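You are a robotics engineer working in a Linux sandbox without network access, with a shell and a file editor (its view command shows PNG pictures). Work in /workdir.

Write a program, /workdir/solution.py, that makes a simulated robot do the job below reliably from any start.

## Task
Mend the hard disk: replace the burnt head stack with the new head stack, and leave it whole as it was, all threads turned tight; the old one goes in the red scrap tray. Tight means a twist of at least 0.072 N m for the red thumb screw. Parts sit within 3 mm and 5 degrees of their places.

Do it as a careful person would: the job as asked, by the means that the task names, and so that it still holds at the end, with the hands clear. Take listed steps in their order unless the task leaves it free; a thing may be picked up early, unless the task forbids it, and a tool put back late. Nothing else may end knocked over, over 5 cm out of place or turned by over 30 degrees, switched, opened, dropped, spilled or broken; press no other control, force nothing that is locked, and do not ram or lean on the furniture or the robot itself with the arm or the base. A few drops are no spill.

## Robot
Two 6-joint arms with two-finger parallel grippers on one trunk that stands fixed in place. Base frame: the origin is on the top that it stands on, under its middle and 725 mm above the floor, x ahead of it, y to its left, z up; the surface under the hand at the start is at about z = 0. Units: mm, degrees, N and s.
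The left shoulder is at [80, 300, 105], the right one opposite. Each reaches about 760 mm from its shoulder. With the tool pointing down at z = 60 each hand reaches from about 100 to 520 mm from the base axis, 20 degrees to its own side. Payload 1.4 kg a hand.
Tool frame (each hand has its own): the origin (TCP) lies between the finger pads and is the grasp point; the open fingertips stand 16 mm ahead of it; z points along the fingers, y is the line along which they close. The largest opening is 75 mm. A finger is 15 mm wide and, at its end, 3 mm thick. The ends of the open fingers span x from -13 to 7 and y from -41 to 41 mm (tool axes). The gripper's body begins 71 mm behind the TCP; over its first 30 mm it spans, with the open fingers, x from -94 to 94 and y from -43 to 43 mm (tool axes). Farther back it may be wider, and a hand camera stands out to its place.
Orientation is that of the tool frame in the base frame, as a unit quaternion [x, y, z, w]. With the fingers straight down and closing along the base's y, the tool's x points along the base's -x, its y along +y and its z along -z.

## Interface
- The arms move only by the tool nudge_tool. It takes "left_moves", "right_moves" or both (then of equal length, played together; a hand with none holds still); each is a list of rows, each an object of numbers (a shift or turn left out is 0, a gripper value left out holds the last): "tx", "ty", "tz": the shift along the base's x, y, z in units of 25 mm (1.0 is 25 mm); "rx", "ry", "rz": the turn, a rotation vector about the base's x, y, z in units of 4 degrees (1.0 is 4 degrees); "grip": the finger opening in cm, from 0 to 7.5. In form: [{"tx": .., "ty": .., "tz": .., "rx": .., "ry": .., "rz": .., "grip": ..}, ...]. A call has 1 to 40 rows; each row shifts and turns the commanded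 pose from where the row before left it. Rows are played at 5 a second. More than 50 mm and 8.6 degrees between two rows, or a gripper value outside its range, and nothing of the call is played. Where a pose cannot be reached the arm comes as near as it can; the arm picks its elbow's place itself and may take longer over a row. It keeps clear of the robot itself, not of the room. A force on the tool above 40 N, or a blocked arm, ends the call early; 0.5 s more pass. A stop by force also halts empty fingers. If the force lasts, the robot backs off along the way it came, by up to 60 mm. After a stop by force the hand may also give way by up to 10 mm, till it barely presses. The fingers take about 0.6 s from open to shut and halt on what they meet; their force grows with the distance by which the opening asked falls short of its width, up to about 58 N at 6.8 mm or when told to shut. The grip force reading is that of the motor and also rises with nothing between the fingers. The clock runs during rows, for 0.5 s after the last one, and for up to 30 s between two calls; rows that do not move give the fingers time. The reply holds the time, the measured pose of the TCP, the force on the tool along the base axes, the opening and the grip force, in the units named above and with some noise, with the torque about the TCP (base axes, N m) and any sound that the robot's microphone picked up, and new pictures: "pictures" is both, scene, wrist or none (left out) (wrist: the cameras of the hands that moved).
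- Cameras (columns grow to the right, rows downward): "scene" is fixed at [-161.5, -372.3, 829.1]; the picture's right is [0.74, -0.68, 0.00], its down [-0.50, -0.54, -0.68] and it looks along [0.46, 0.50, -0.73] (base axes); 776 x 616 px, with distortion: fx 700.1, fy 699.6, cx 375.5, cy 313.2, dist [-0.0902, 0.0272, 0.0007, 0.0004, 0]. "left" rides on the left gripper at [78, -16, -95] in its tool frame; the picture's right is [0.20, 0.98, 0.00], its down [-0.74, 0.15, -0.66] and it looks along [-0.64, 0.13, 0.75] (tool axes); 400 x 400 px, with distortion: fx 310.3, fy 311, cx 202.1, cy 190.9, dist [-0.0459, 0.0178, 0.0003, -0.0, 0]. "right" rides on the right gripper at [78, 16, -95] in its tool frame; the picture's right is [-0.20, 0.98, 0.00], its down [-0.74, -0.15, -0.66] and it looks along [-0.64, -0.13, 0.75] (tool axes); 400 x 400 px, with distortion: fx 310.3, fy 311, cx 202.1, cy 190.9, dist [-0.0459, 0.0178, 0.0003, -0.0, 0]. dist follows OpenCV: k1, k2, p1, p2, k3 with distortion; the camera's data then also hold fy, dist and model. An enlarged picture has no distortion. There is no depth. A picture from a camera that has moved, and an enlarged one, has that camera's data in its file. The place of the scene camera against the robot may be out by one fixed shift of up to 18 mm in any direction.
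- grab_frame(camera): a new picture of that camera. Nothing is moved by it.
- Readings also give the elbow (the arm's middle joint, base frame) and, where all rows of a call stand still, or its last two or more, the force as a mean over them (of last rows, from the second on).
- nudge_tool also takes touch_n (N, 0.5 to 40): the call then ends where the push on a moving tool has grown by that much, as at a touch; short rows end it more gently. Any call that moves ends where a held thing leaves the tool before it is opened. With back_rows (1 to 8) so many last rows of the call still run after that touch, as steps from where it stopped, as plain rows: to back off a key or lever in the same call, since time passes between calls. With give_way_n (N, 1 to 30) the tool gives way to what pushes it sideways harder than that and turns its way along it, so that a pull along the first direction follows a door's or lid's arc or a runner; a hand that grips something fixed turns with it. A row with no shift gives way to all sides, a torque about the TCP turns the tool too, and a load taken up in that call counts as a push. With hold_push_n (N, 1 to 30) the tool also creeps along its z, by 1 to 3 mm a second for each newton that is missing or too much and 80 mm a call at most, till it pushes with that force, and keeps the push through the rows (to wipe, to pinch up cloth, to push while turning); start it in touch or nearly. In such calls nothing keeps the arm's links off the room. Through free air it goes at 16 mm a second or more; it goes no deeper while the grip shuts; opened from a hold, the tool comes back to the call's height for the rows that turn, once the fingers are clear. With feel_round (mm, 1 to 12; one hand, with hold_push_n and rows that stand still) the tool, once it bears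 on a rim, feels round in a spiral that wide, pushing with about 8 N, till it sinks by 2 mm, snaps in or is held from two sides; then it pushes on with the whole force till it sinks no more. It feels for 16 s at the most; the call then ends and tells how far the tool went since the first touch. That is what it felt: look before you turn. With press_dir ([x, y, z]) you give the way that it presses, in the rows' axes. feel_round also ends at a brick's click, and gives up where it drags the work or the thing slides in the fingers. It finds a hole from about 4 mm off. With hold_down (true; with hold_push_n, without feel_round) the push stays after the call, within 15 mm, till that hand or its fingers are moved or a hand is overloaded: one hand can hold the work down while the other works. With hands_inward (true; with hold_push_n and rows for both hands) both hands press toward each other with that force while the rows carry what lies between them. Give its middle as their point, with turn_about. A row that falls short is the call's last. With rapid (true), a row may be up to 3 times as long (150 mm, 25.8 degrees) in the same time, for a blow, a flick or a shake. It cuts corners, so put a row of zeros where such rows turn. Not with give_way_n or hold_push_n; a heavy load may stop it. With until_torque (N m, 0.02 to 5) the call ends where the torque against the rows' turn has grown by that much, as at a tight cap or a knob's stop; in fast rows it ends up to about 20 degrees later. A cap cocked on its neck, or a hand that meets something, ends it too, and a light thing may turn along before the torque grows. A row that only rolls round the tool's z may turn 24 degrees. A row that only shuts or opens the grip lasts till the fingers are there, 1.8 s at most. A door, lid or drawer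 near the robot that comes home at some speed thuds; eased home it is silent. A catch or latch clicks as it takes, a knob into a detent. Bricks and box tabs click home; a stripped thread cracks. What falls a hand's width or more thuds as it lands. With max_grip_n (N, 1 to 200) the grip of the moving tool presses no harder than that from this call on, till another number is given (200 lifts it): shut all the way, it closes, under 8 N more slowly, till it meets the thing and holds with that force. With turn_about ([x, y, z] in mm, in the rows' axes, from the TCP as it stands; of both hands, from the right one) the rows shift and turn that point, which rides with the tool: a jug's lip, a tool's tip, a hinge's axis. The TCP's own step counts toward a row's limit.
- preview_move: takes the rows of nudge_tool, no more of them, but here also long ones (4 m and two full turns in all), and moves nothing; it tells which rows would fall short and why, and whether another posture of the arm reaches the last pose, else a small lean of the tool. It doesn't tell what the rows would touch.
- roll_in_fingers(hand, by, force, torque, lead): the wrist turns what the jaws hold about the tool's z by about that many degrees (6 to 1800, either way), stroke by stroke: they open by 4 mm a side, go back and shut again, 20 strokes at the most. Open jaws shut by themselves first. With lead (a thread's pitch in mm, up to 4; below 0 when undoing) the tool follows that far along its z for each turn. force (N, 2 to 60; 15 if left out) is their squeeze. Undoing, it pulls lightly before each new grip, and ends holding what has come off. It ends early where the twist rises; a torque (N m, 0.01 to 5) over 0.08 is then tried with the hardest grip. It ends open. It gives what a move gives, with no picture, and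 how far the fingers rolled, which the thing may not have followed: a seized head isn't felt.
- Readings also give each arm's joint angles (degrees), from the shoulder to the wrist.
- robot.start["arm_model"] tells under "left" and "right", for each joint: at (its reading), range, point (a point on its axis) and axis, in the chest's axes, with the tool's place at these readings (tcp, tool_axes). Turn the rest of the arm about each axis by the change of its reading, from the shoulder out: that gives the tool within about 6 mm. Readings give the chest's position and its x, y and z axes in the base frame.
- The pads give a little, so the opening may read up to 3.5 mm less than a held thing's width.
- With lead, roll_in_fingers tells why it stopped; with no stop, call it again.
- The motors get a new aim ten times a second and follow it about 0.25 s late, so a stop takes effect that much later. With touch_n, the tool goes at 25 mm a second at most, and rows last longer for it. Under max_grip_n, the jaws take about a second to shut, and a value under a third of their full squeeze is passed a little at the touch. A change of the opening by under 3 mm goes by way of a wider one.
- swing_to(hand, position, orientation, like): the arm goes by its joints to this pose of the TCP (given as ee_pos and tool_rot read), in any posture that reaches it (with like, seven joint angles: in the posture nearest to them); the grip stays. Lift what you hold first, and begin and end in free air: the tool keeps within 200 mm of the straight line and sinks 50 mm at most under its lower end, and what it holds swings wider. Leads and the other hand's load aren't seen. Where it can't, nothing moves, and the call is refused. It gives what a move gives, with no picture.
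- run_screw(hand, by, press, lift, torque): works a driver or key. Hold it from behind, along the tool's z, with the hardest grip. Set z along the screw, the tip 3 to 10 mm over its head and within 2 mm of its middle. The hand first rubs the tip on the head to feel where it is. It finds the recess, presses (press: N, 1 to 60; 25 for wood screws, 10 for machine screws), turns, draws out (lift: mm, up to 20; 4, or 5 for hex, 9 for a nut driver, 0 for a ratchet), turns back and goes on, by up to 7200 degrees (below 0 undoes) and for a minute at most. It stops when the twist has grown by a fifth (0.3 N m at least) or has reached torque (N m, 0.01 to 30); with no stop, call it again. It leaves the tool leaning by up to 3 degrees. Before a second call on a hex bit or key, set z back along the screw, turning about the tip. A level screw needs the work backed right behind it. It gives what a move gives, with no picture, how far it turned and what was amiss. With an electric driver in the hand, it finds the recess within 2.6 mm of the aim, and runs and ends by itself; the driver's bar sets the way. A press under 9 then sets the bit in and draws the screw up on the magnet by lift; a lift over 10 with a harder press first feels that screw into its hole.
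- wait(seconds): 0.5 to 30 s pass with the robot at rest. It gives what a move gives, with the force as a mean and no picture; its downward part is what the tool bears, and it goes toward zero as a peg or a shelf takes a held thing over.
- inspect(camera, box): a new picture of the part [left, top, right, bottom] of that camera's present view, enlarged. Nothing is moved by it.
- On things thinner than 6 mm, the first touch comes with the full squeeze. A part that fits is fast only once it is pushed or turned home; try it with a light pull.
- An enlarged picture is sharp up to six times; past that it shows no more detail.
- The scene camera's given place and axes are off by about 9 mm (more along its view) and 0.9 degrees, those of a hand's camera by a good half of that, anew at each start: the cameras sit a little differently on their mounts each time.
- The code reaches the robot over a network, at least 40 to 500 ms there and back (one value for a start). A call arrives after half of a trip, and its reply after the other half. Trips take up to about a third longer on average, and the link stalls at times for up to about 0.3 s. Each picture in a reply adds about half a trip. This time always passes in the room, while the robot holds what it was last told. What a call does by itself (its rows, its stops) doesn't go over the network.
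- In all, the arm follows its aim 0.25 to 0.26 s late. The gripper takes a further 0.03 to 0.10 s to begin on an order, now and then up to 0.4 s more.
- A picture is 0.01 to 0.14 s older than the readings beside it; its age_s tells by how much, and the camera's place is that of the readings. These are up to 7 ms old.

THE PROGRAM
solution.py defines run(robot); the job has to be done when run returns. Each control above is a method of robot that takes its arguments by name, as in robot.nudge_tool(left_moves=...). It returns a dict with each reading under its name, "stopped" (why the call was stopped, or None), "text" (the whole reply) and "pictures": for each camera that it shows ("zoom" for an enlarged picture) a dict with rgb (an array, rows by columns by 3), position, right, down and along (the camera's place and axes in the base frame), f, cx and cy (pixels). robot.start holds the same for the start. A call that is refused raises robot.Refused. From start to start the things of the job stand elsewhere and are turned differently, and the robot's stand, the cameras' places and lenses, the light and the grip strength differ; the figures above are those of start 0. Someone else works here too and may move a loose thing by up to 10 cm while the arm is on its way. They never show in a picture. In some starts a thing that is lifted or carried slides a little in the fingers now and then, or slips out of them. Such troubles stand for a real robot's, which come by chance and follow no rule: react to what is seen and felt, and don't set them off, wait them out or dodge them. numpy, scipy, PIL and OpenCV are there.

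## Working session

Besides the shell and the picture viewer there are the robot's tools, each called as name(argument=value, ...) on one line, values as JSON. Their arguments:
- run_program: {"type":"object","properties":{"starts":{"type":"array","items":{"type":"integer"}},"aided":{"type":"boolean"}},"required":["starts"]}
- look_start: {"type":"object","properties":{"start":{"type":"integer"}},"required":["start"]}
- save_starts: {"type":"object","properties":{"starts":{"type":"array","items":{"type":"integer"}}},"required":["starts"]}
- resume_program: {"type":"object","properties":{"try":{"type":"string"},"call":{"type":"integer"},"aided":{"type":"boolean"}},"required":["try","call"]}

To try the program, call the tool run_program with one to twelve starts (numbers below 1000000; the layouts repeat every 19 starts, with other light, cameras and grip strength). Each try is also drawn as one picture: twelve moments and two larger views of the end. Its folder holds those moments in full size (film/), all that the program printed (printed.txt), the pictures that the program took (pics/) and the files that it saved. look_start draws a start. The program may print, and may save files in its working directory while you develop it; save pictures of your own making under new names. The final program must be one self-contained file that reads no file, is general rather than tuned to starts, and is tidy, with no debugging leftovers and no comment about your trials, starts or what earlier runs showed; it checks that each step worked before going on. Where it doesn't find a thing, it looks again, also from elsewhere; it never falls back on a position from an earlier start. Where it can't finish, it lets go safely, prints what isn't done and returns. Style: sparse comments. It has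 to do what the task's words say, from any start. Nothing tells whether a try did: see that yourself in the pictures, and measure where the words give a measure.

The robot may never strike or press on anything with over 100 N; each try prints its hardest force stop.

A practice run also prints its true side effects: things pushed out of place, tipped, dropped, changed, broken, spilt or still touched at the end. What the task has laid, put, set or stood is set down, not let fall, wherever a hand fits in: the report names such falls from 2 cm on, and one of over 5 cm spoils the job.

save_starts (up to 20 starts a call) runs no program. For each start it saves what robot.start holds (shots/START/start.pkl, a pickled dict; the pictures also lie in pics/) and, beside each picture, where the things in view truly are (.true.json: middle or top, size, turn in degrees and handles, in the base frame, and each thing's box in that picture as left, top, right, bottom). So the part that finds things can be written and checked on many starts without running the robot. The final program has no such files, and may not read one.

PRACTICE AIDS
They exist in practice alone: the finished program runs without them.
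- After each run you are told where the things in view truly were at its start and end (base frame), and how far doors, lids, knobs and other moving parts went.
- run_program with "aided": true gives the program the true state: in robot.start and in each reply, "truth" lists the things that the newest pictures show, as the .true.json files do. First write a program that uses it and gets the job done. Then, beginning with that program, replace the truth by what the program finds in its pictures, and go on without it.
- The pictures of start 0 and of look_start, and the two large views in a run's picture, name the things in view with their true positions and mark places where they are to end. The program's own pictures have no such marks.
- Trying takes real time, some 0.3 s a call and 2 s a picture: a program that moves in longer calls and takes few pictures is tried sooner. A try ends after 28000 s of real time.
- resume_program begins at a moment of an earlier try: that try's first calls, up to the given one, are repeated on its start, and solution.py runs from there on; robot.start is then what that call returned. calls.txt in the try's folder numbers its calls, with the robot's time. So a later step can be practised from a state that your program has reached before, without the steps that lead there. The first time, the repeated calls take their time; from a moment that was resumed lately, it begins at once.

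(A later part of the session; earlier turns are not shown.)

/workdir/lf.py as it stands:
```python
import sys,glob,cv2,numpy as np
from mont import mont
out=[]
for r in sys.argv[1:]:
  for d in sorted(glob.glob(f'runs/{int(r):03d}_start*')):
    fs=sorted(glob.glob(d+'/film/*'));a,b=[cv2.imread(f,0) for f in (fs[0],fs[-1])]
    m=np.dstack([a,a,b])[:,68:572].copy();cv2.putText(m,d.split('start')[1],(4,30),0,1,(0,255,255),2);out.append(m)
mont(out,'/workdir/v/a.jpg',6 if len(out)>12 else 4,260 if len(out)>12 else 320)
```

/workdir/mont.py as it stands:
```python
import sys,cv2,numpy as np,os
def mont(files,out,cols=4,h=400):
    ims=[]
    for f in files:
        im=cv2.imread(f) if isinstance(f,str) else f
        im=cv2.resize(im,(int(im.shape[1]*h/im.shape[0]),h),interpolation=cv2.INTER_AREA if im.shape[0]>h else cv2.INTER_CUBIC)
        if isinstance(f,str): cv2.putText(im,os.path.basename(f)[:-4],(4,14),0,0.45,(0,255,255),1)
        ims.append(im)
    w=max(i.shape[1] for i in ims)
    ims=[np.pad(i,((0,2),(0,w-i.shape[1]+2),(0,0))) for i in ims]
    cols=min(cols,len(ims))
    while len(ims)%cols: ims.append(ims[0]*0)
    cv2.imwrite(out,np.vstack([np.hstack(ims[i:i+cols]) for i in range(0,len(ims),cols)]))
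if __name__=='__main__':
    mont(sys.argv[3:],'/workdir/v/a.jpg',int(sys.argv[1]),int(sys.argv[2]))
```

run_program(starts=[400,401,402,403,405,406,408,410,412,413,415,417])

```text
start 400: the program ran to its end; ended at 1925 s after 873 calls; force stops 0; side effects: none; picture: runs/056_start400/film.png
truly, at the start (base frame, mm): new head stack middle [314.0, 104.0, 7.0], turned -176.0 degrees; hard disk cover middle [310.0, 0.0, 32.0], turned -90.0 degrees; red thumb screw middle [244.0, 44.0, 34.0], turned -90.0 degrees; red thumb screw middle [376.0, 43.0, 34.0], turned -90.0 degrees; red thumb screw middle [244.0, -43.0, 34.0], turned -90.0 degrees; red thumb screw middle [376.0, -44.0, 34.0], turned -90.0 degrees; red scrap tray top [445.0, 160.0, 4.0], turned -90.0 degrees; slim laptop drive middle [465.0, -350.0, 23.0], turned -90.0 degrees; orange sealing frame middle [302.0, -355.0, 7.0], turned -88.0 degrees; screw holder middle [340.0, 165.0, 6.0], turned -90.0 degrees; red scrap tray middle [445.0, 160.0, 12.0], turned -90.0 degrees; yellow shock pad middle [460.0, -445.0, 3.0], turned -96.0 degrees; head stack stand middle [258.0, 165.0, 12.0], turned -90.0 degrees; bridge board middle [440.0, -520.0, 8.0], turned -85.0 degrees; rugged case shell middle [310.0, -520.0, 23.0], turned -90.0 degrees; hard disk leaflet middle [629.0, 80.0, 133.0], turned -90.0 degrees
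truly, at the end (base frame, mm): hard disk cover middle [311.0, 0.0, 32.0], turned -90.0 degrees; red thumb screw middle [244.0, 44.0, 34.0], turned -3.0 degrees; red thumb screw middle [376.0, 43.0, 34.0], turned -39.0 degrees; red thumb screw middle [244.0, -43.0, 34.0], turned 56.0 degrees; red thumb screw middle [376.0, -44.0, 34.0], turned 67.0 degrees; burnt head stack middle [442.0, 159.0, 11.0], turned -69.0 degrees; red scrap tray top [445.0, 160.0, 4.0], turned -90.0 degrees; folded teal t-shirt middle [274.0, 578.0, 29.0], turned -89.0 degrees; folded teal t-shirt middle [281.0, 581.0, 9.0], turned -91.0 degrees; rugged case shell middle [310.0, -520.0, 23.0], turned -90.0 degrees; bridge board middle [440.0, -520.0, 8.0], turned -85.0 degrees; orange sealing frame middle [302.0, -355.0, 7.0], turned -88.0 degrees; yellow shock pad middle [460.0, -445.0, 3.0], turned -96.0 degrees; rugged case lid middle [302.0, -685.0, 6.0], turned -92.0 degrees; slim laptop drive middle [465.0, -350.0, 23.0], turned -90.0 degrees; portable drive leaflet middle [634.0, -520.0, 133.0], turned -90.0 degrees
The disk is mended.

start 401: the program ran to its end; ended at 1709 s after 826 calls; force stops 0; side effects: none; picture: runs/056_start401/film.png
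truly, at the start (base frame, mm): new head stack middle [90.0, 79.0, 12.0], turned 1.0 degrees; hard disk cover middle [260.0, 0.0, 32.0], turned -90.0 degrees; red thumb screw middle [194.0, 44.0, 34.0], turned -90.0 degrees; red thumb screw middle [326.0, 43.0, 34.0], turned -90.0 degrees; red thumb screw middle [194.0, -43.0, 34.0], turned -90.0 degrees; red thumb screw middle [326.0, -44.0, 34.0], turned -90.0 degrees; red scrap tray top [403.0, 46.0, 4.0], turned -95.0 degrees; slim laptop drive middle [415.0, -350.0, 23.0], turned -90.0 degrees; yellow shock pad middle [410.0, -445.0, 3.0], turned -96.0 degrees; orange sealing frame middle [252.0, -355.0, 7.0], turned -88.0 degrees; screw holder middle [290.0, 165.0, 6.0], turned -90.0 degrees; bridge board middle [390.0, -520.0, 8.0], turned -85.0 degrees; red scrap tray middle [403.0, 46.0, 12.0], turned -95.0 degrees; rugged case shell middle [260.0, -520.0, 23.0], turned -90.0 degrees; portable drive leaflet middle [584.0, -520.0, 133.0], turned -90.0 degrees; hard disk leaflet middle [589.0, 25.0, 133.0], turned -91.0 degrees
truly, at the end (base frame, mm): hard disk cover middle [260.0, 0.0, 32.0], turned -90.0 degrees; red thumb screw middle [194.0, 44.0, 34.0], turned -4.0 degrees; red thumb screw middle [326.0, 43.0, 34.0], turned -28.0 degrees; red thumb screw middle [194.0, -43.0, 34.0], turned 58.0 degrees; red thumb screw middle [326.0, -44.0, 34.0], turned 58.0 degrees; burnt head stack middle [399.0, 43.0, 11.0], turned -75.0 degrees; red scrap tray top [403.0, 46.0, 4.0], turned -95.0 degrees; rugged case shell middle [260.0, -520.0, 23.0], turned -90.0 degrees; folded teal t-shirt middle [224.0, 578.0, 29.0], turned -89.0 degrees; bridge board middle [390.0, -520.0, 8.0], turned -85.0 degrees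; folded teal t-shirt middle [231.0, 581.0, 9.0], turned -91.0 degrees; yellow shock pad middle [410.0, -445.0, 3.0], turned -96.0 degrees; rugged case lid middle [252.0, -685.0, 6.0], turned -92.0 degrees; orange sealing frame middle [252.0, -355.0, 7.0], turned -88.0 degrees; slim laptop drive middle [415.0, -350.0, 23.0], turned -90.0 degrees; portable drive leaflet middle [584.0, -520.0, 133.0], turned -90.0 degrees
The disk is mended.

start 402: the program ran to its end; ended at 1868 s after 786 calls; force stops 0; side effects: none; picture: runs/056_start402/film.png
truly, at the start (base frame, mm): new head stack middle [267.0, -53.0, 7.0], turned -31.0 degrees; hard disk cover middle [260.0, 100.0, 32.0], turned -90.0 degrees; red thumb screw middle [194.0, 144.0, 34.0], turned -90.0 degrees; red thumb screw middle [326.0, 143.0, 34.0], turned -90.0 degrees; red thumb screw middle [194.0, 57.0, 34.0], turned -90.0 degrees; red thumb screw middle [326.0, 56.0, 34.0], turned -90.0 degrees; red scrap tray top [419.0, 122.0, 4.0], turned 93.0 degrees; slim laptop drive middle [415.0, -250.0, 23.0], turned -90.0 degrees; yellow shock pad middle [410.0, -345.0, 3.0], turned -96.0 degrees; screw holder middle [290.0, 265.0, 6.0], turned -90.0 degrees; bridge board middle [390.0, -420.0, 8.0], turned -85.0 degrees; orange sealing frame middle [252.0, -255.0, 7.0], turned -88.0 degrees; red scrap tray middle [419.0, 122.0, 12.0], turned 93.0 degrees; rugged case shell middle [260.0, -420.0, 23.0], turned -90.0 degrees; head stack stand middle [208.0, 265.0, 12.0], turned -90.0 degrees; portable drive leaflet middle [584.0, -420.0, 133.0], turned -90.0 degrees
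truly, at the end (base frame, mm): hard disk cover middle [260.0, 100.0, 32.0], turned -90.0 degrees; red thumb screw middle [194.0, 144.0, 34.0], turned -28.0 degrees; red thumb screw middle [326.0, 143.0, 34.0], turned -28.0 degrees; red thumb screw middle [194.0, 57.0, 34.0], turned 63.0 degrees; red thumb screw middle [326.0, 56.0, 34.0], turned 66.0 degrees; burnt head stack middle [418.0, 118.0, 11.0], turned -66.0 degrees; red scrap tray top [419.0, 122.0, 4.0], turned 93.0 degrees; rugged case lid middle [252.0, -585.0, 6.0], turned -92.0 degrees; rugged case shell middle [260.0, -420.0, 23.0], turned -90.0 degrees; folded teal t-shirt middle [224.0, 678.0, 29.0], turned -89.0 degrees; bridge board middle [390.0, -420.0, 8.0], turned -85.0 degrees; folded teal t-shirt middle [231.0, 681.0, 9.0], turned -91.0 degrees; yellow shock pad middle [410.0, -345.0, 3.0], turned -96.0 degrees; screw holder middle [288.0, 265.0, 6.0], turned -90.0 degrees; portable drive leaflet middle [584.0, -420.0, 133.0], turned -90.0 degrees; orange sealing frame middle [252.0, -255.0, 7.0], turned -88.0 degrees
The disk is mended.

start 403: the program ran to its end; ended at 1928 s after 884 calls; force stops 0; side effects: none; picture: runs/056_start403/film.png
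truly, at the start (base frame, mm): new head stack middle [121.0, 87.0, 7.0], turned -134.0 degrees; hard disk cover middle [310.0, 50.0, 32.0], turned -90.0 degrees; red thumb screw middle [244.0, 94.0, 34.0], turned -90.0 degrees; red thumb screw middle [376.0, 93.0, 34.0], turned -90.0 degrees; red thumb screw middle [244.0, 7.0, 34.0], turned -90.0 degrees; red thumb screw middle [376.0, 6.0, 34.0], turned -90.0 degrees; red scrap tray top [445.0, 210.0, 4.0], turned -90.0 degrees; slim laptop drive middle [465.0, -300.0, 23.0], turned -90.0 degrees; red scrap tray middle [445.0, 210.0, 12.0], turned -90.0 degrees; screw holder middle [340.0, 215.0, 6.0], turned -90.0 degrees; orange sealing frame middle [302.0, -305.0, 7.0], turned -88.0 degrees; yellow shock pad middle [460.0, -395.0, 3.0], turned -96.0 degrees; head stack stand middle [258.0, 215.0, 12.0], turned -90.0 degrees; bridge board middle [440.0, -470.0, 8.0], turned -85.0 degrees; rugged case shell middle [310.0, -470.0, 23.0], turned -90.0 degrees; hard disk body middle [310.0, 50.0, 17.0], turned -90.0 degrees
truly, at the end (base frame, mm): hard disk cover middle [311.0, 50.0, 32.0], turned -90.0 degrees; red thumb screw middle [244.0, 94.0, 34.0], turned -33.0 degrees; red thumb screw middle [376.0, 94.0, 34.0], turned -26.0 degrees; red thumb screw middle [244.0, 7.0, 34.0], turned 62.0 degrees; red thumb screw middle [376.0, 7.0, 34.0], turned 39.0 degrees; burnt head stack middle [441.0, 210.0, 11.0], turned -69.0 degrees; red scrap tray top [445.0, 210.0, 4.0], turned -90.0 degrees; folded teal t-shirt middle [274.0, 628.0, 29.0], turned -89.0 degrees; rugged case shell middle [310.0, -470.0, 23.0], turned -90.0 degrees; folded teal t-shirt middle [281.0, 631.0, 9.0], turned -91.0 degrees;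 rugged case lid middle [302.0, -635.0, 6.0], turned -92.0 degrees; bridge board middle [440.0, -470.0, 8.0], turned -85.0 degrees; yellow shock pad middle [460.0, -395.0, 3.0], turned -96.0 degrees; orange sealing frame middle [302.0, -305.0, 7.0], turned -88.0 degrees; slim laptop drive middle [465.0, -300.0, 23.0], turned -90.0 degrees; portable drive leaflet middle [634.0, -470.0, 133.0], turned -90.0 degrees
Trouble in the step 'put the burnt head stack in the tray': the tray is not where it was.
The disk is mended.

start 405: the program ran to its end; ended at 1954 s after 862 calls; force stops 0; side effects: none; picture: runs/056_start405/film.png
truly, at the start (base frame, mm): new head stack middle [290.0, -95.0, 7.0], turned 11.0 degrees; hard disk cover middle [210.0, 0.0, 32.0], turned -90.0 degrees; red thumb screw middle [144.0, 44.0, 34.0], turned -90.0 degrees; red thumb screw middle [276.0, 43.0, 34.0], turned -90.0 degrees; red thumb screw middle [144.0, -43.0, 34.0], turned -90.0 degrees; red thumb screw middle [276.0, -44.0, 34.0], turned -90.0 degrees; red scrap tray top [345.0, 160.0, 4.0], turned -90.0 degrees; slim laptop drive middle [365.0, -350.0, 23.0], turned -90.0 degrees; drive rest middle [365.0, -350.0, 9.0], turned -90.0 degrees; red scrap tray middle [345.0, 160.0, 12.0], turned -90.0 degrees; yellow shock pad middle [360.0, -445.0, 3.0], turned -96.0 degrees; screw holder middle [240.0, 165.0, 6.0], turned -90.0 degrees; orange sealing frame middle [202.0, -355.0, 7.0], turned -88.0 degrees; portable drive leaflet middle [534.0, -520.0, 133.0], turned -90.0 degrees; hard disk leaflet middle [517.0, 25.0, 133.0], turned -90.0 degrees; head stack stand middle [158.0, 165.0, 12.0], turned -90.0 degrees
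truly, at the end (base frame, mm): hard disk cover middle [210.0, 1.0, 32.0], turned -90.0 degrees; red thumb screw middle [144.0, 44.0, 34.0], turned -4.0 degrees; red thumb screw middle [276.0, 44.0, 34.0], turned -29.0 degrees; red thumb screw middle [144.0, -43.0, 34.0], turned 54.0 degrees; red thumb screw middle [276.0, -43.0, 34.0], turned 64.0 degrees; burnt head stack middle [345.0, 158.0, 11.0], turned -69.0 degrees; red scrap tray top [345.0, 160.0, 4.0], turned -90.0 degrees; bridge board middle [340.0, -520.0, 8.0], turned -85.0 degrees; rugged case shell middle [210.0, -520.0, 23.0], turned -90.0 degrees; yellow shock pad middle [360.0, -445.0, 3.0], turned -96.0 degrees; folded teal t-shirt middle [174.0, 578.0, 29.0], turned -89.0 degrees; folded teal t-shirt middle [181.0, 581.0, 9.0], turned -91.0 degrees; rugged case lid middle [202.0, -685.0, 6.0], turned -92.0 degrees; slim laptop drive middle [365.0, -350.0, 23.0], turned -90.0 degrees; portable drive leaflet middle [534.0, -520.0, 133.0], turned -90.0 degrees; drive rest middle [365.0, -350.0, 9.0], turned -90.0 degrees
The disk is mended.

start 406: the program ran to its end; ended at 1969 s after 892 calls; force stops 0; side effects: none; picture: runs/056_start406/film.png
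truly, at the start (base frame, mm): new head stack middle [278.0, 132.0, 13.0], turned -90.0 degrees; hard disk cover middle [260.0, 0.0, 32.0], turned -90.0 degrees; red thumb screw middle [194.0, 44.0, 34.0], turned -90.0 degrees; red thumb screw middle [326.0, 43.0, 34.0], turned -90.0 degrees; red thumb screw middle [194.0, -43.0, 34.0], turned -90.0 degrees; red thumb screw middle [326.0, -44.0, 34.0], turned -90.0 degrees; red scrap tray top [395.0, 160.0, 4.0], turned -90.0 degrees; slim laptop drive middle [415.0, -350.0, 23.0], turned -90.0 degrees; drive rest middle [415.0, -350.0, 9.0], turned -90.0 degrees; red scrap tray middle [395.0, 160.0, 12.0], turned -90.0 degrees; yellow shock pad middle [410.0, -445.0, 3.0], turned -96.0 degrees; orange sealing frame middle [252.0, -355.0, 7.0], turned -88.0 degrees; screw holder middle [299.0, 156.0, 6.0], turned -87.0 degrees; head stack stand middle [208.0, 165.0, 12.0], turned -90.0 degrees; bridge board middle [390.0, -520.0, 8.0], turned -85.0 degrees; rugged case shell middle [260.0, -520.0, 23.0], turned -90.0 degrees
truly, at the end (base frame, mm): hard disk cover middle [260.0, 0.0, 32.0], turned -90.0 degrees; red thumb screw middle [194.0, 44.0, 34.0], turned -15.0 degrees; red thumb screw middle [326.0, 43.0, 34.0], turned -35.0 degrees; red thumb screw middle [194.0, -43.0, 34.0], turned 43.0 degrees; red thumb screw middle [326.0, -44.0, 34.0], turned 37.0 degrees; burnt head stack middle [396.0, 157.0, 11.0], turned -69.0 degrees; red scrap tray top [395.0, 160.0, 4.0], turned -90.0 degrees; folded teal t-shirt middle [224.0, 578.0, 29.0], turned -89.0 degrees; folded teal t-shirt middle [231.0, 581.0, 9.0], turned -91.0 degrees; rugged case lid middle [252.0, -685.0, 6.0], turned -92.0 degrees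; rugged case shell middle [260.0, -520.0, 23.0], turned -90.0 degrees; bridge board middle [390.0, -520.0, 8.0], turned -85.0 degrees; orange sealing frame middle [252.0, -355.0, 7.0], turned -88.0 degrees; yellow shock pad middle [410.0, -445.0, 3.0], turned -96.0 degrees; slim laptop drive middle [415.0, -350.0, 23.0], turned -90.0 degrees; drive rest middle [415.0, -350.0, 9.0], turned -90.0 degrees
The disk is mended.

start 408: the program ran to its end; ended at 1888 s after 885 calls; force stops 0; side effects: none; picture: runs/056_start408/film.png
truly, at the start (base frame, mm): new head stack middle [307.0, 166.0, 7.0], turned 92.0 degrees; hard disk cover middle [310.0, 50.0, 32.0], turned -90.0 degrees; red thumb screw middle [244.0, 94.0, 34.0], turned -90.0 degrees; red thumb screw middle [376.0, 93.0, 34.0], turned -90.0 degrees; red thumb screw middle [244.0, 7.0, 34.0], turned -90.0 degrees; red thumb screw middle [376.0, 6.0, 34.0], turned -90.0 degrees; red scrap tray top [445.0, 210.0, 4.0], turned -90.0 degrees; slim laptop drive middle [465.0, -300.0, 23.0], turned -90.0 degrees; red scrap tray middle [445.0, 210.0, 12.0], turned -90.0 degrees; screw holder middle [340.0, 215.0, 6.0], turned -90.0 degrees; orange sealing frame middle [302.0, -305.0, 7.0], turned -88.0 degrees; yellow shock pad middle [460.0, -395.0, 3.0], turned -96.0 degrees; head stack stand middle [258.0, 215.0, 12.0], turned -90.0 degrees; bridge board middle [440.0, -470.0, 8.0], turned -85.0 degrees; rugged case shell middle [310.0, -470.0, 23.0], turned -90.0 degrees; hard disk body middle [310.0, 50.0, 17.0], turned -90.0 degrees
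truly, at the end (base frame, mm): hard disk cover middle [310.0, 50.0, 32.0], turned -90.0 degrees; red thumb screw middle [244.0, 94.0, 34.0], turned -4.0 degrees; red thumb screw middle [376.0, 93.0, 34.0], turned -68.0 degrees; red thumb screw middle [244.0, 7.0, 34.0], turned 56.0 degrees; red thumb screw middle [376.0, 6.0, 34.0], turned 64.0 degrees; burnt head stack middle [444.0, 207.0, 11.0], turned -69.0 degrees; red scrap tray top [445.0, 210.0, 4.0], turned -90.0 degrees; rugged case shell middle [310.0, -470.0, 23.0], turned -90.0 degrees; folded teal t-shirt middle [274.0, 628.0, 29.0], turned -89.0 degrees; folded teal t-shirt middle [281.0, 631.0, 9.0], turned -91.0 degrees; rugged case lid middle [302.0, -635.0, 6.0], turned -92.0 degrees; bridge board middle [440.0, -470.0, 8.0], turned -85.0 degrees; orange sealing frame middle [302.0, -305.0, 7.0], turned -88.0 degrees; slim laptop drive middle [465.0, -300.0, 23.0], turned -90.0 degrees; screw holder middle [334.0, 215.0, 6.0], turned -87.0 degrees; portable drive leaflet middle [634.0, -470.0, 133.0], turned -90.0 degrees
Trouble in the step 'take off the cover': stopped in row 13 (left hand): the held thing left the tool; the commanded pose is now the measured one.
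Trouble in the step 'fit and tighten screw 4': the fallen screw is not seen where it was.
The disk is mended.

start 410: the program ran to its end; ended at 1901 s after 872 calls; force stops 0; side effects: none; picture: runs/056_start410/film.png
truly, at the start (base frame, mm): new head stack middle [379.0, 244.0, 19.0], turned -10.0 degrees; hard disk cover middle [310.0, 50.0, 32.0], turned -90.0 degrees; red thumb screw middle [244.0, 94.0, 34.0], turned -90.0 degrees; red thumb screw middle [376.0, 93.0, 34.0], turned -90.0 degrees; red thumb screw middle [244.0, 7.0, 34.0], turned -90.0 degrees; red thumb screw middle [376.0, 6.0, 34.0], turned -90.0 degrees; red scrap tray top [470.0, 121.0, 4.0], turned 90.0 degrees; screw holder middle [386.0, 256.0, 6.0], turned -88.0 degrees; slim laptop drive middle [465.0, -300.0, 23.0], turned -90.0 degrees; orange sealing frame middle [302.0, -305.0, 7.0], turned -88.0 degrees; yellow shock pad middle [460.0, -395.0, 3.0], turned -96.0 degrees; head stack stand middle [258.0, 215.0, 12.0], turned -90.0 degrees; red scrap tray middle [470.0, 121.0, 12.0], turned 90.0 degrees; bridge board middle [440.0, -470.0, 8.0], turned -85.0 degrees; rugged case shell middle [310.0, -470.0, 23.0], turned -90.0 degrees; hard disk body middle [310.0, 50.0, 17.0], turned -90.0 degrees
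truly, at the end (base frame, mm): new head stack middle [270.0, 52.0, 22.0], turned -91.0 degrees; hard disk cover middle [309.0, 50.0, 32.0], turned -90.0 degrees; red thumb screw middle [244.0, 94.0, 34.0], turned -35.0 degrees; red thumb screw middle [376.0, 94.0, 34.0], turned -34.0 degrees; red thumb screw middle [244.0, 7.0, 34.0], turned 52.0 degrees; red thumb screw middle [376.0, 7.0, 34.0], turned 66.0 degrees; burnt head stack middle [476.0, 125.0, 11.0], turned 111.0 degrees; red scrap tray top [470.0, 121.0, 4.0], turned 90.0 degrees; rugged case shell middle [310.0, -470.0, 23.0], turned -90.0 degrees; folded teal t-shirt middle [274.0, 628.0, 29.0], turned -89.0 degrees; folded teal t-shirt middle [281.0, 631.0, 9.0], turned -91.0 degrees; rugged case lid middle [302.0, -635.0, 6.0], turned -92.0 degrees; bridge board middle [440.0, -470.0, 8.0], turned -85.0 degrees; orange sealing frame middle [302.0, -305.0, 7.0], turned -88.0 degrees; slim laptop drive middle [465.0, -300.0, 23.0], turned -90.0 degrees; screw holder middle [381.0, 257.0, 6.0], turned -87.0 degrees
The disk is mended.

start 412: the program ran to its end; ended at 1863 s after 833 calls; force stops 0; side effects: none; picture: runs/056_start412/film.png
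truly, at the start (base frame, mm): new head stack middle [362.0, -147.0, 7.0], turned 78.0 degrees; hard disk cover middle [260.0, 0.0, 32.0], turned -90.0 degrees; red thumb screw middle [194.0, 44.0, 34.0], turned -90.0 degrees; red thumb screw middle [326.0, 43.0, 34.0], turned -90.0 degrees; red thumb screw middle [194.0, -43.0, 34.0], turned -90.0 degrees; red thumb screw middle [326.0, -44.0, 34.0], turned -90.0 degrees; red scrap tray top [395.0, 160.0, 4.0], turned -90.0 degrees; slim laptop drive middle [415.0, -350.0, 23.0], turned -90.0 degrees; red scrap tray middle [395.0, 160.0, 12.0], turned -90.0 degrees; yellow shock pad middle [410.0, -445.0, 3.0], turned -96.0 degrees; orange sealing frame middle [252.0, -355.0, 7.0], turned -88.0 degrees; screw holder middle [290.0, 165.0, 6.0], turned -90.0 degrees; bridge board middle [390.0, -520.0, 8.0], turned -85.0 degrees; head stack stand middle [208.0, 165.0, 12.0], turned -90.0 degrees; rugged case shell middle [260.0, -520.0, 23.0], turned -90.0 degrees; hard disk leaflet middle [587.0, 68.0, 133.0], turned -90.0 degrees
truly, at the end (base frame, mm): hard disk cover middle [260.0, 0.0, 32.0], turned -90.0 degrees; red thumb screw middle [194.0, 44.0, 34.0], turned 1.0 degrees; red thumb screw middle [326.0, 44.0, 34.0], turned -33.0 degrees; red thumb screw middle [194.0, -43.0, 34.0], turned 53.0 degrees; red thumb screw middle [326.0, -43.0, 34.0], turned 64.0 degrees; burnt head stack middle [395.0, 157.0, 11.0], turned -69.0 degrees; red scrap tray top [395.0, 160.0, 4.0], turned -90.0 degrees; folded teal t-shirt middle [224.0, 578.0, 29.0], turned -89.0 degrees; folded teal t-shirt middle [231.0, 581.0, 9.0], turned -91.0 degrees; rugged case lid middle [252.0, -685.0, 6.0], turned -92.0 degrees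; rugged case shell middle [260.0, -520.0, 23.0], turned -90.0 degrees; orange sealing frame middle [252.0, -355.0, 7.0], turned -88.0 degrees; slim laptop drive middle [415.0, -350.0, 23.0], turned -90.0 degrees; screw holder middle [287.0, 170.0, 6.0], turned -90.0 degrees; head stack stand middle [208.0, 165.0, 12.0], turned -90.0 degrees; red scrap tray middle [395.0, 160.0, 12.0], turned -90.0 degrees
The disk is mended.

start 413: the program ran to its end; ended at 1769 s after 810 calls; force stops 0; side effects: none; picture: runs/056_start413/film.png
truly, at the start (base frame, mm): new head stack middle [222.0, -78.0, 7.0], turned -90.0 degrees; hard disk cover middle [260.0, 100.0, 32.0], turned -90.0 degrees; red thumb screw middle [194.0, 144.0, 34.0], turned -90.0 degrees; red thumb screw middle [326.0, 143.0, 34.0], turned -90.0 degrees; red thumb screw middle [194.0, 57.0, 34.0], turned -90.0 degrees; red thumb screw middle [326.0, 56.0, 34.0], turned -90.0 degrees; red scrap tray top [395.0, 260.0, 4.0], turned -90.0 degrees; slim laptop drive middle [415.0, -250.0, 23.0], turned -90.0 degrees; red scrap tray middle [395.0, 260.0, 12.0], turned -90.0 degrees; yellow shock pad middle [410.0, -345.0, 3.0], turned -96.0 degrees; screw holder middle [290.0, 265.0, 6.0], turned -90.0 degrees; bridge board middle [390.0, -420.0, 8.0], turned -85.0 degrees; orange sealing frame middle [252.0, -255.0, 7.0], turned -88.0 degrees; hard disk leaflet middle [569.0, 165.0, 133.0], turned -89.0 degrees; rugged case shell middle [260.0, -420.0, 23.0], turned -90.0 degrees; portable drive leaflet middle [584.0, -420.0, 133.0], turned -90.0 degrees
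truly, at the end (base frame, mm): hard disk cover middle [260.0, 100.0, 32.0], turned -90.0 degrees; red thumb screw middle [194.0, 143.0, 34.0], turned -20.0 degrees; red thumb screw middle [326.0, 143.0, 34.0], turned -28.0 degrees; red thumb screw middle [194.0, 56.0, 34.0], turned 60.0 degrees; red thumb screw middle [326.0, 56.0, 34.0], turned 57.0 degrees; burnt head stack middle [395.0, 258.0, 11.0], turned -69.0 degrees; red scrap tray top [395.0, 260.0, 4.0], turned -90.0 degrees; rugged case lid middle [252.0, -585.0, 6.0], turned -92.0 degrees; rugged case shell middle [260.0, -420.0, 23.0], turned -90.0 degrees; bridge board middle [390.0, -420.0, 8.0], turned -85.0 degrees; folded teal t-shirt middle [224.0, 678.0, 29.0], turned -89.0 degrees; folded teal t-shirt middle [231.0, 681.0, 9.0], turned -91.0 degrees; yellow shock pad middle [410.0, -345.0, 3.0], turned -96.0 degrees; screw holder middle [288.0, 265.0, 6.0], turned -90.0 degrees; portable drive leaflet middle [584.0, -420.0, 133.0], turned -90.0 degrees; red scrap tray middle [395.0, 260.0, 12.0], turned -90.0 degrees
The disk is mended.

start 415: the program ran to its end; ended at 1749 s after 819 calls; force stops 0; side effects: none; picture: runs/056_start415/film.png
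truly, at the start (base frame, mm): new head stack middle [125.0, 29.0, 7.0], turned -30.0 degrees; hard disk cover middle [310.0, 50.0, 32.0], turned -90.0 degrees; red thumb screw middle [244.0, 94.0, 34.0], turned -90.0 degrees; red thumb screw middle [376.0, 93.0, 34.0], turned -90.0 degrees; red thumb screw middle [244.0, 7.0, 34.0], turned -90.0 degrees; red thumb screw middle [376.0, 6.0, 34.0], turned -90.0 degrees; red scrap tray top [445.0, 210.0, 4.0], turned -90.0 degrees; slim laptop drive middle [465.0, -300.0, 23.0], turned -90.0 degrees; red scrap tray middle [445.0, 210.0, 12.0], turned -90.0 degrees; screw holder middle [340.0, 215.0, 6.0], turned -90.0 degrees; orange sealing frame middle [302.0, -305.0, 7.0], turned -88.0 degrees; yellow shock pad middle [460.0, -395.0, 3.0], turned -96.0 degrees; head stack stand middle [258.0, 215.0, 12.0], turned -90.0 degrees; bridge board middle [440.0, -470.0, 8.0], turned -85.0 degrees; rugged case shell middle [310.0, -470.0, 23.0], turned -90.0 degrees; hard disk body middle [310.0, 50.0, 17.0], turned -90.0 degrees
truly, at the end (base frame, mm): hard disk cover middle [311.0, 50.0, 32.0], turned -90.0 degrees; red thumb screw middle [244.0, 94.0, 34.0], turned -39.0 degrees; red thumb screw middle [376.0, 93.0, 34.0], turned -43.0 degrees; red thumb screw middle [244.0, 7.0, 34.0], turned 52.0 degrees; red thumb screw middle [376.0, 6.0, 34.0], turned 68.0 degrees; burnt head stack middle [446.0, 207.0, 11.0], turned -69.0 degrees; red scrap tray top [445.0, 210.0, 4.0], turned -90.0 degrees; rugged case shell middle [310.0, -470.0, 23.0], turned -90.0 degrees; folded teal t-shirt middle [274.0, 628.0, 29.0], turned -89.0 degrees; folded teal t-shirt middle [281.0, 631.0, 9.0], turned -91.0 degrees; rugged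 case lid middle [302.0, -635.0, 6.0], turned -92.0 degrees; bridge board middle [440.0, -470.0, 8.0], turned -85.0 degrees; yellow shock pad middle [460.0, -395.0, 3.0], turned -96.0 degrees; orange sealing frame middle [302.0, -305.0, 7.0], turned -88.0 degrees; slim laptop drive middle [465.0, -300.0, 23.0], turned -90.0 degrees; portable drive leaflet middle [634.0, -470.0, 133.0], turned -90.0 degrees
The disk is mended.

start 417: the program ran to its end; ended at 1723 s after 790 calls; force stops 0; side effects: none; picture: runs/056_start417/film.png
truly, at the start (base frame, mm): new head stack middle [115.0, 84.0, 7.0], turned 45.0 degrees; hard disk cover middle [260.0, 100.0, 32.0], turned -90.0 degrees; red thumb screw middle [194.0, 144.0, 34.0], turned -90.0 degrees; red thumb screw middle [326.0, 143.0, 34.0], turned -90.0 degrees; red thumb screw middle [194.0, 57.0, 34.0], turned -90.0 degrees; red thumb screw middle [326.0, 56.0, 34.0], turned -90.0 degrees; red scrap tray top [395.0, 260.0, 4.0], turned -90.0 degrees; slim laptop drive middle [415.0, -250.0, 23.0], turned -90.0 degrees; red scrap tray middle [395.0, 260.0, 12.0], turned -90.0 degrees; yellow shock pad middle [410.0, -345.0, 3.0], turned -96.0 degrees; screw holder middle [290.0, 265.0, 6.0], turned -90.0 degrees; bridge board middle [390.0, -420.0, 8.0], turned -85.0 degrees; orange sealing frame middle [252.0, -255.0, 7.0], turned -88.0 degrees; rugged case shell middle [260.0, -420.0, 23.0], turned -90.0 degrees; head stack stand middle [208.0, 265.0, 12.0], turned -90.0 degrees; portable drive leaflet middle [584.0, -420.0, 133.0], turned -90.0 degrees
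truly, at the end (base frame, mm): hard disk cover middle [260.0, 100.0, 32.0], turned -90.0 degrees; red thumb screw middle [194.0, 144.0, 34.0], turned -9.0 degrees; red thumb screw middle [326.0, 143.0, 34.0], turned -35.0 degrees; red thumb screw middle [194.0, 57.0, 34.0], turned 45.0 degrees; red thumb screw middle [326.0, 56.0, 34.0], turned 59.0 degrees; burnt head stack middle [397.0, 257.0, 11.0], turned -69.0 degrees; red scrap tray top [395.0, 260.0, 4.0], turned -90.0 degrees; rugged case lid middle [252.0, -585.0, 6.0], turned -92.0 degrees; rugged case shell middle [260.0, -420.0, 23.0], turned -90.0 degrees; folded teal t-shirt middle [224.0, 678.0, 29.0], turned -89.0 degrees; bridge board middle [390.0, -420.0, 8.0], turned -85.0 degrees; folded teal t-shirt middle [231.0, 681.0, 9.0], turned -91.0 degrees; screw holder middle [289.0, 266.0, 6.0], turned -90.0 degrees; portable drive leaflet middle [584.0, -420.0, 133.0], turned -90.0 degrees; head stack stand middle [208.0, 265.0, 12.0], turned -90.0 degrees; red scrap tray middle [395.0, 260.0, 12.0], turned -90.0 degrees
The disk is mended.
```

```bash
cd /workdir && python3 lf.py 56 && cp v/a.jpg v/lf56.jpg; ls runs/056_start408; ls runs/056_start408/pics/*.png | wc -l; cat runs/056_start408/printed.txt; grep -n -iE "left the tool|thud|heard" runs/056_start408/calls.txt | cut -c1-220 | head; head -5 runs/056_start408/calls.txt | cut -c1-200
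```

```text
calls.txt
film
film.png
pics
printed.txt
solution.py
251
Trouble in the step 'take off the cover': stopped in row 13 (left hand): the held thing left the tool; the commanded pose is now the measured one.
Trouble in the step 'fit and tighten screw 4': the fallen screw is not seen where it was.
The disk is mended.
1 0.3 s inspect
2 0.5 s inspect
3 0.7 s inspect
4 0.9 s inspect
5 4.5 s nudge_tool
```

View /workdir/v/lf56.jpg

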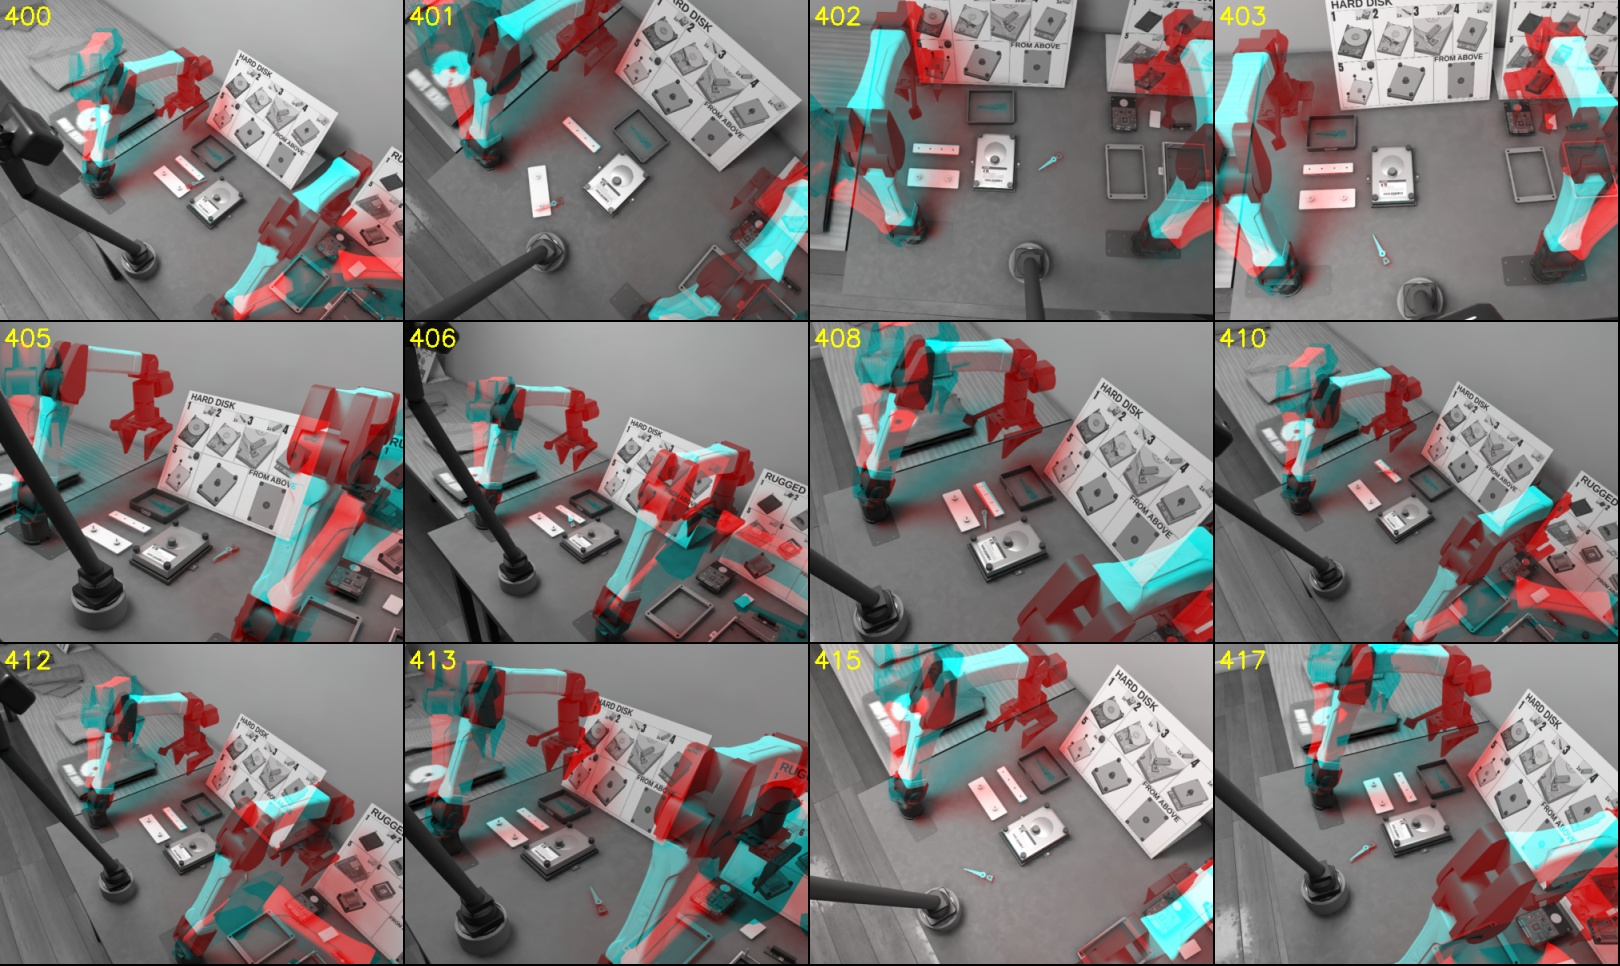

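View /workdir/runs/056_start408/film.png

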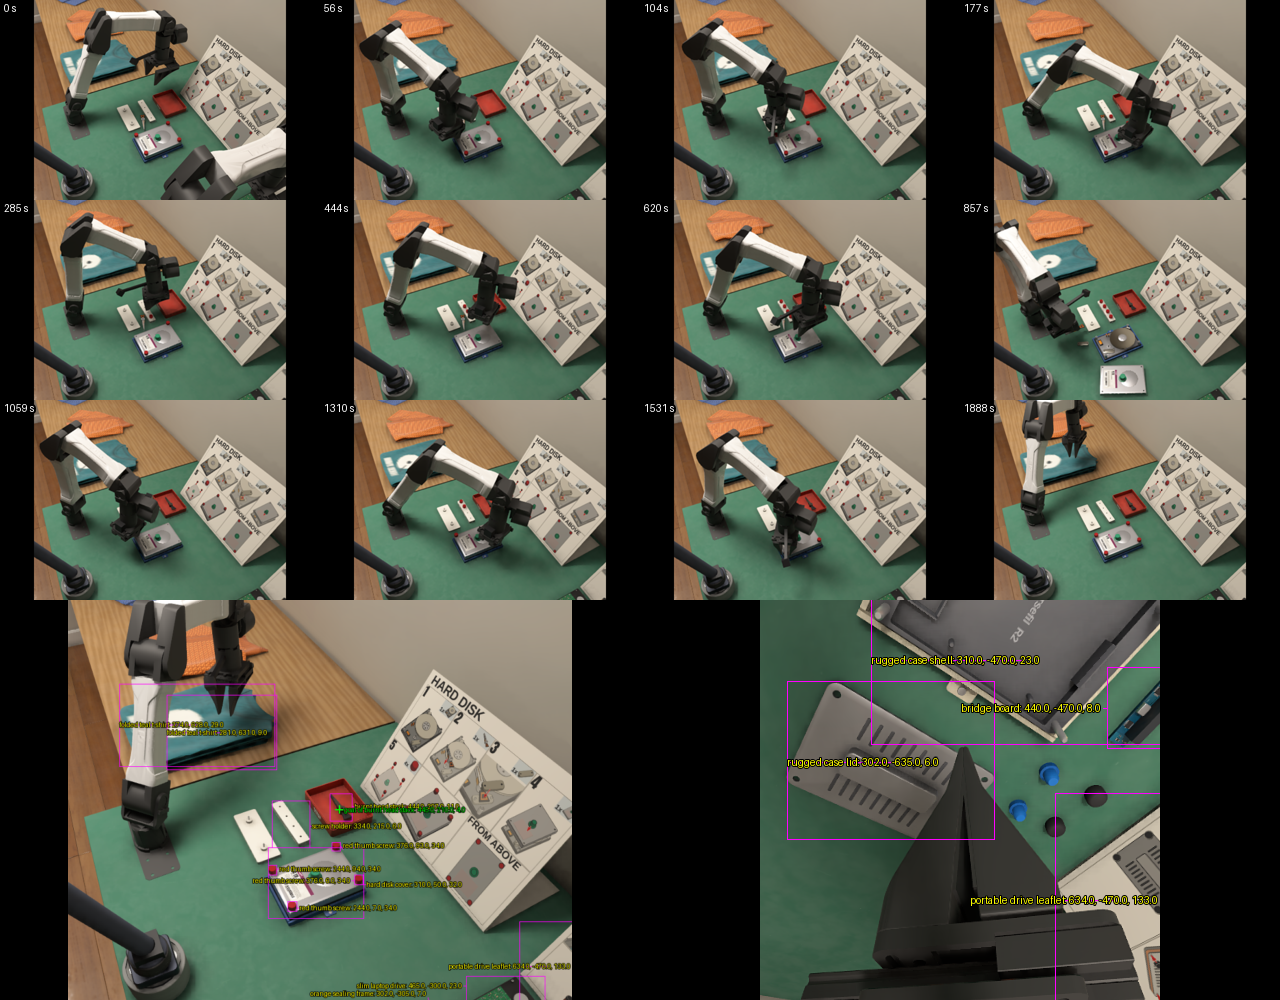

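```bash
cd /workdir && ls runs/056_start408/pics | sed -n '1,12p'; python3 - <<'EOF'
L=[l.split() for l in open('/workdir/runs/056_start408/calls.txt')]
k=0
out=[]
for l in L:
    if l[3]=='inspect':
        k+=1; out.append((k,int(l[0]),float(l[1])))
print([o for o in out if 610<o[2]<720])
print([o for o in out if 1560<o[2]<1780])
print([' '.join(l) for l in L if len(l)>4 and 'torque' not in ' '.join(l)][:10])
EOF
```

```text
000_left.json
000_left.png
000_right.json
000_right.png
000_scene.json
000_scene.png
001_zoom.json
001_zoom.png
002_zoom.json
002_zoom.png
003_zoom.json
003_zoom.png
[(91, 292, 620.5), (92, 294, 623.4), (93, 300, 631.5), (94, 302, 632.9), (95, 304, 635.9), (96, 306, 640.3), (97, 313, 651.2), (98, 315, 654.2), (99, 317, 661.0), (100, 319, 672.0), (101, 321, 675.5), (102, 323, 679.8), (103, 326, 690.0), (104, 329, 697.2), (105, 332, 700.5), (106, 334, 703.6), (107, 340, 711.9), (108, 342, 714.3)]
[(209, 767, 1582.0), (210, 770, 1585.9), (211, 772, 1591.6), (212, 773, 1591.8), (213, 774, 1592.0), (214, 775, 1592.1), (215, 776, 1592.3), (216, 777, 1592.5), (217, 778, 1592.8), (218, 780, 1601.6), (219, 781, 1601.9), (220, 782, 1602.1), (221, 783, 1609.5), (222, 784, 1616.8), (223, 785, 1625.4), (224, 787, 1637.1), (225, 788, 1637.5), (226, 789, 1637.6), (227, 790, 1645.5), (228, 791, 1655.6), (229, 793, 1660.1), (230, 797, 1676.8), (231, 799, 1680.3), (232, 803, 1688.5), (233, 805, 1690.7), (234, 809, 1696.0), (235, 811, 1698.5), (236, 814, 1702.8), (237, 817, 1705.8), (238, 819, 1708.8), (239, 820, 1709.0), (240, 822, 1713.7), (241, 823, 1713.8), (242, 826, 1716.9), (243, 827, 1717.0), (244, 837, 1731.1), (245, 842, 1739.5), (246, 843, 1739.8)]
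[]
```

```bash
cd /workdir && P=runs/056_start408/pics; python3 mont.py 6 270 $(for n in 092 093 094 095 096 097 205 206 207 208 209 210 211 218 219 224 225 229; do echo $P/${n}_zoom.png; done)
```

```text
[ WARN:0@0.035] global loadsave.cpp:275 findDecoder imread_('runs/056_start408/pics/093_zoom.png'): can't open/read file: check file path/integrity
Traceback (most recent call last):
  File "/workdir/mont.py", line 15, in <module>
    mont(sys.argv[3:],'/workdir/v/a.jpg',int(sys.argv[1]),int(sys.argv[2]))
    ~~~~^^^^^^^^^^^^^^^^^^^^^^^^^^^^^^^^^^^^^^^^^^^^^^^^^^^^^^^^^^^^^^^^^^^
  File "/workdir/mont.py", line 6, in mont
    im=cv2.resize(im,(int(im.shape[1]*h/im.shape[0]),h),interpolation=cv2.INTER_AREA if im.shape[0]>h else cv2.INTER_CUBIC)
                          ^^^^^^^^
AttributeError: 'NoneType' object has no attribute 'shape'
```

View /workdir/v/a.jpg

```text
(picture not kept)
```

```bash
cd /workdir && P=runs/056_start408/pics; ls $P/*.png | xargs -n1 basename | sed 's/_zoom.png//' | tr '\n' ' ' | cut -c1-1300; echo; ls $P/*zoom*.png | sort > /tmp/z.txt; wc -l /tmp/z.txt; python3 mont.py 6 270 $(for n in 92 93 94 95 96 97 205 206 207 208 209 210 211 218 219 224 225 229; do sed -n ${n}p /tmp/z.txt; done) && cp v/a.jpg v/m408.jpg
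```

```text
000_left.png 000_right.png 000_scene.png 001 002 003 004 008 009 010 011 012 013 014 015 016 017 019 020 023 025 027 030 032 033 034 038 042 044 045 082 083 088 090 092 095 096 098 099 107 112 115 118 119 151 152 158 160 163 166 167 169 170 182 186 189 192 193 222 223 226 228 230 232 233 237 238 240 244 248 251 255 256 283 284 287 289 291 293 294 298 299 306 310 313 317 319 321 327 328 329 330 332 336 338 344 346 348 350 357 360 362 364 366 368 372 375 378 380 386 388 405 407 414 418 421 423 425 427 429 432 434 435 437 444 448 449 450 452 455 457 461 468 471 479 481 484 487 491 495 497 498 502 503 511 515 516 519 522 524 527 531 534 535 537 538 550 558 559 561 565 567 569 572 575 577 581 585 586 588 591 593 599 603 605 606 608 609 615 620 621 649 650 663 667 669 672 679 682 683 685 686 694 700 701 731 732 745 749 751 760 765 767 768 770 771 780 784 785 813 814 828 831 833 834 835 836 837 838 839 841 842 843 844 845 847 849 850 851 852 853 855 859 861 865 867 871 873 877 880 882 883 885 886 889 890 900 905 906 936 937 

248 /tmp/z.txt
```

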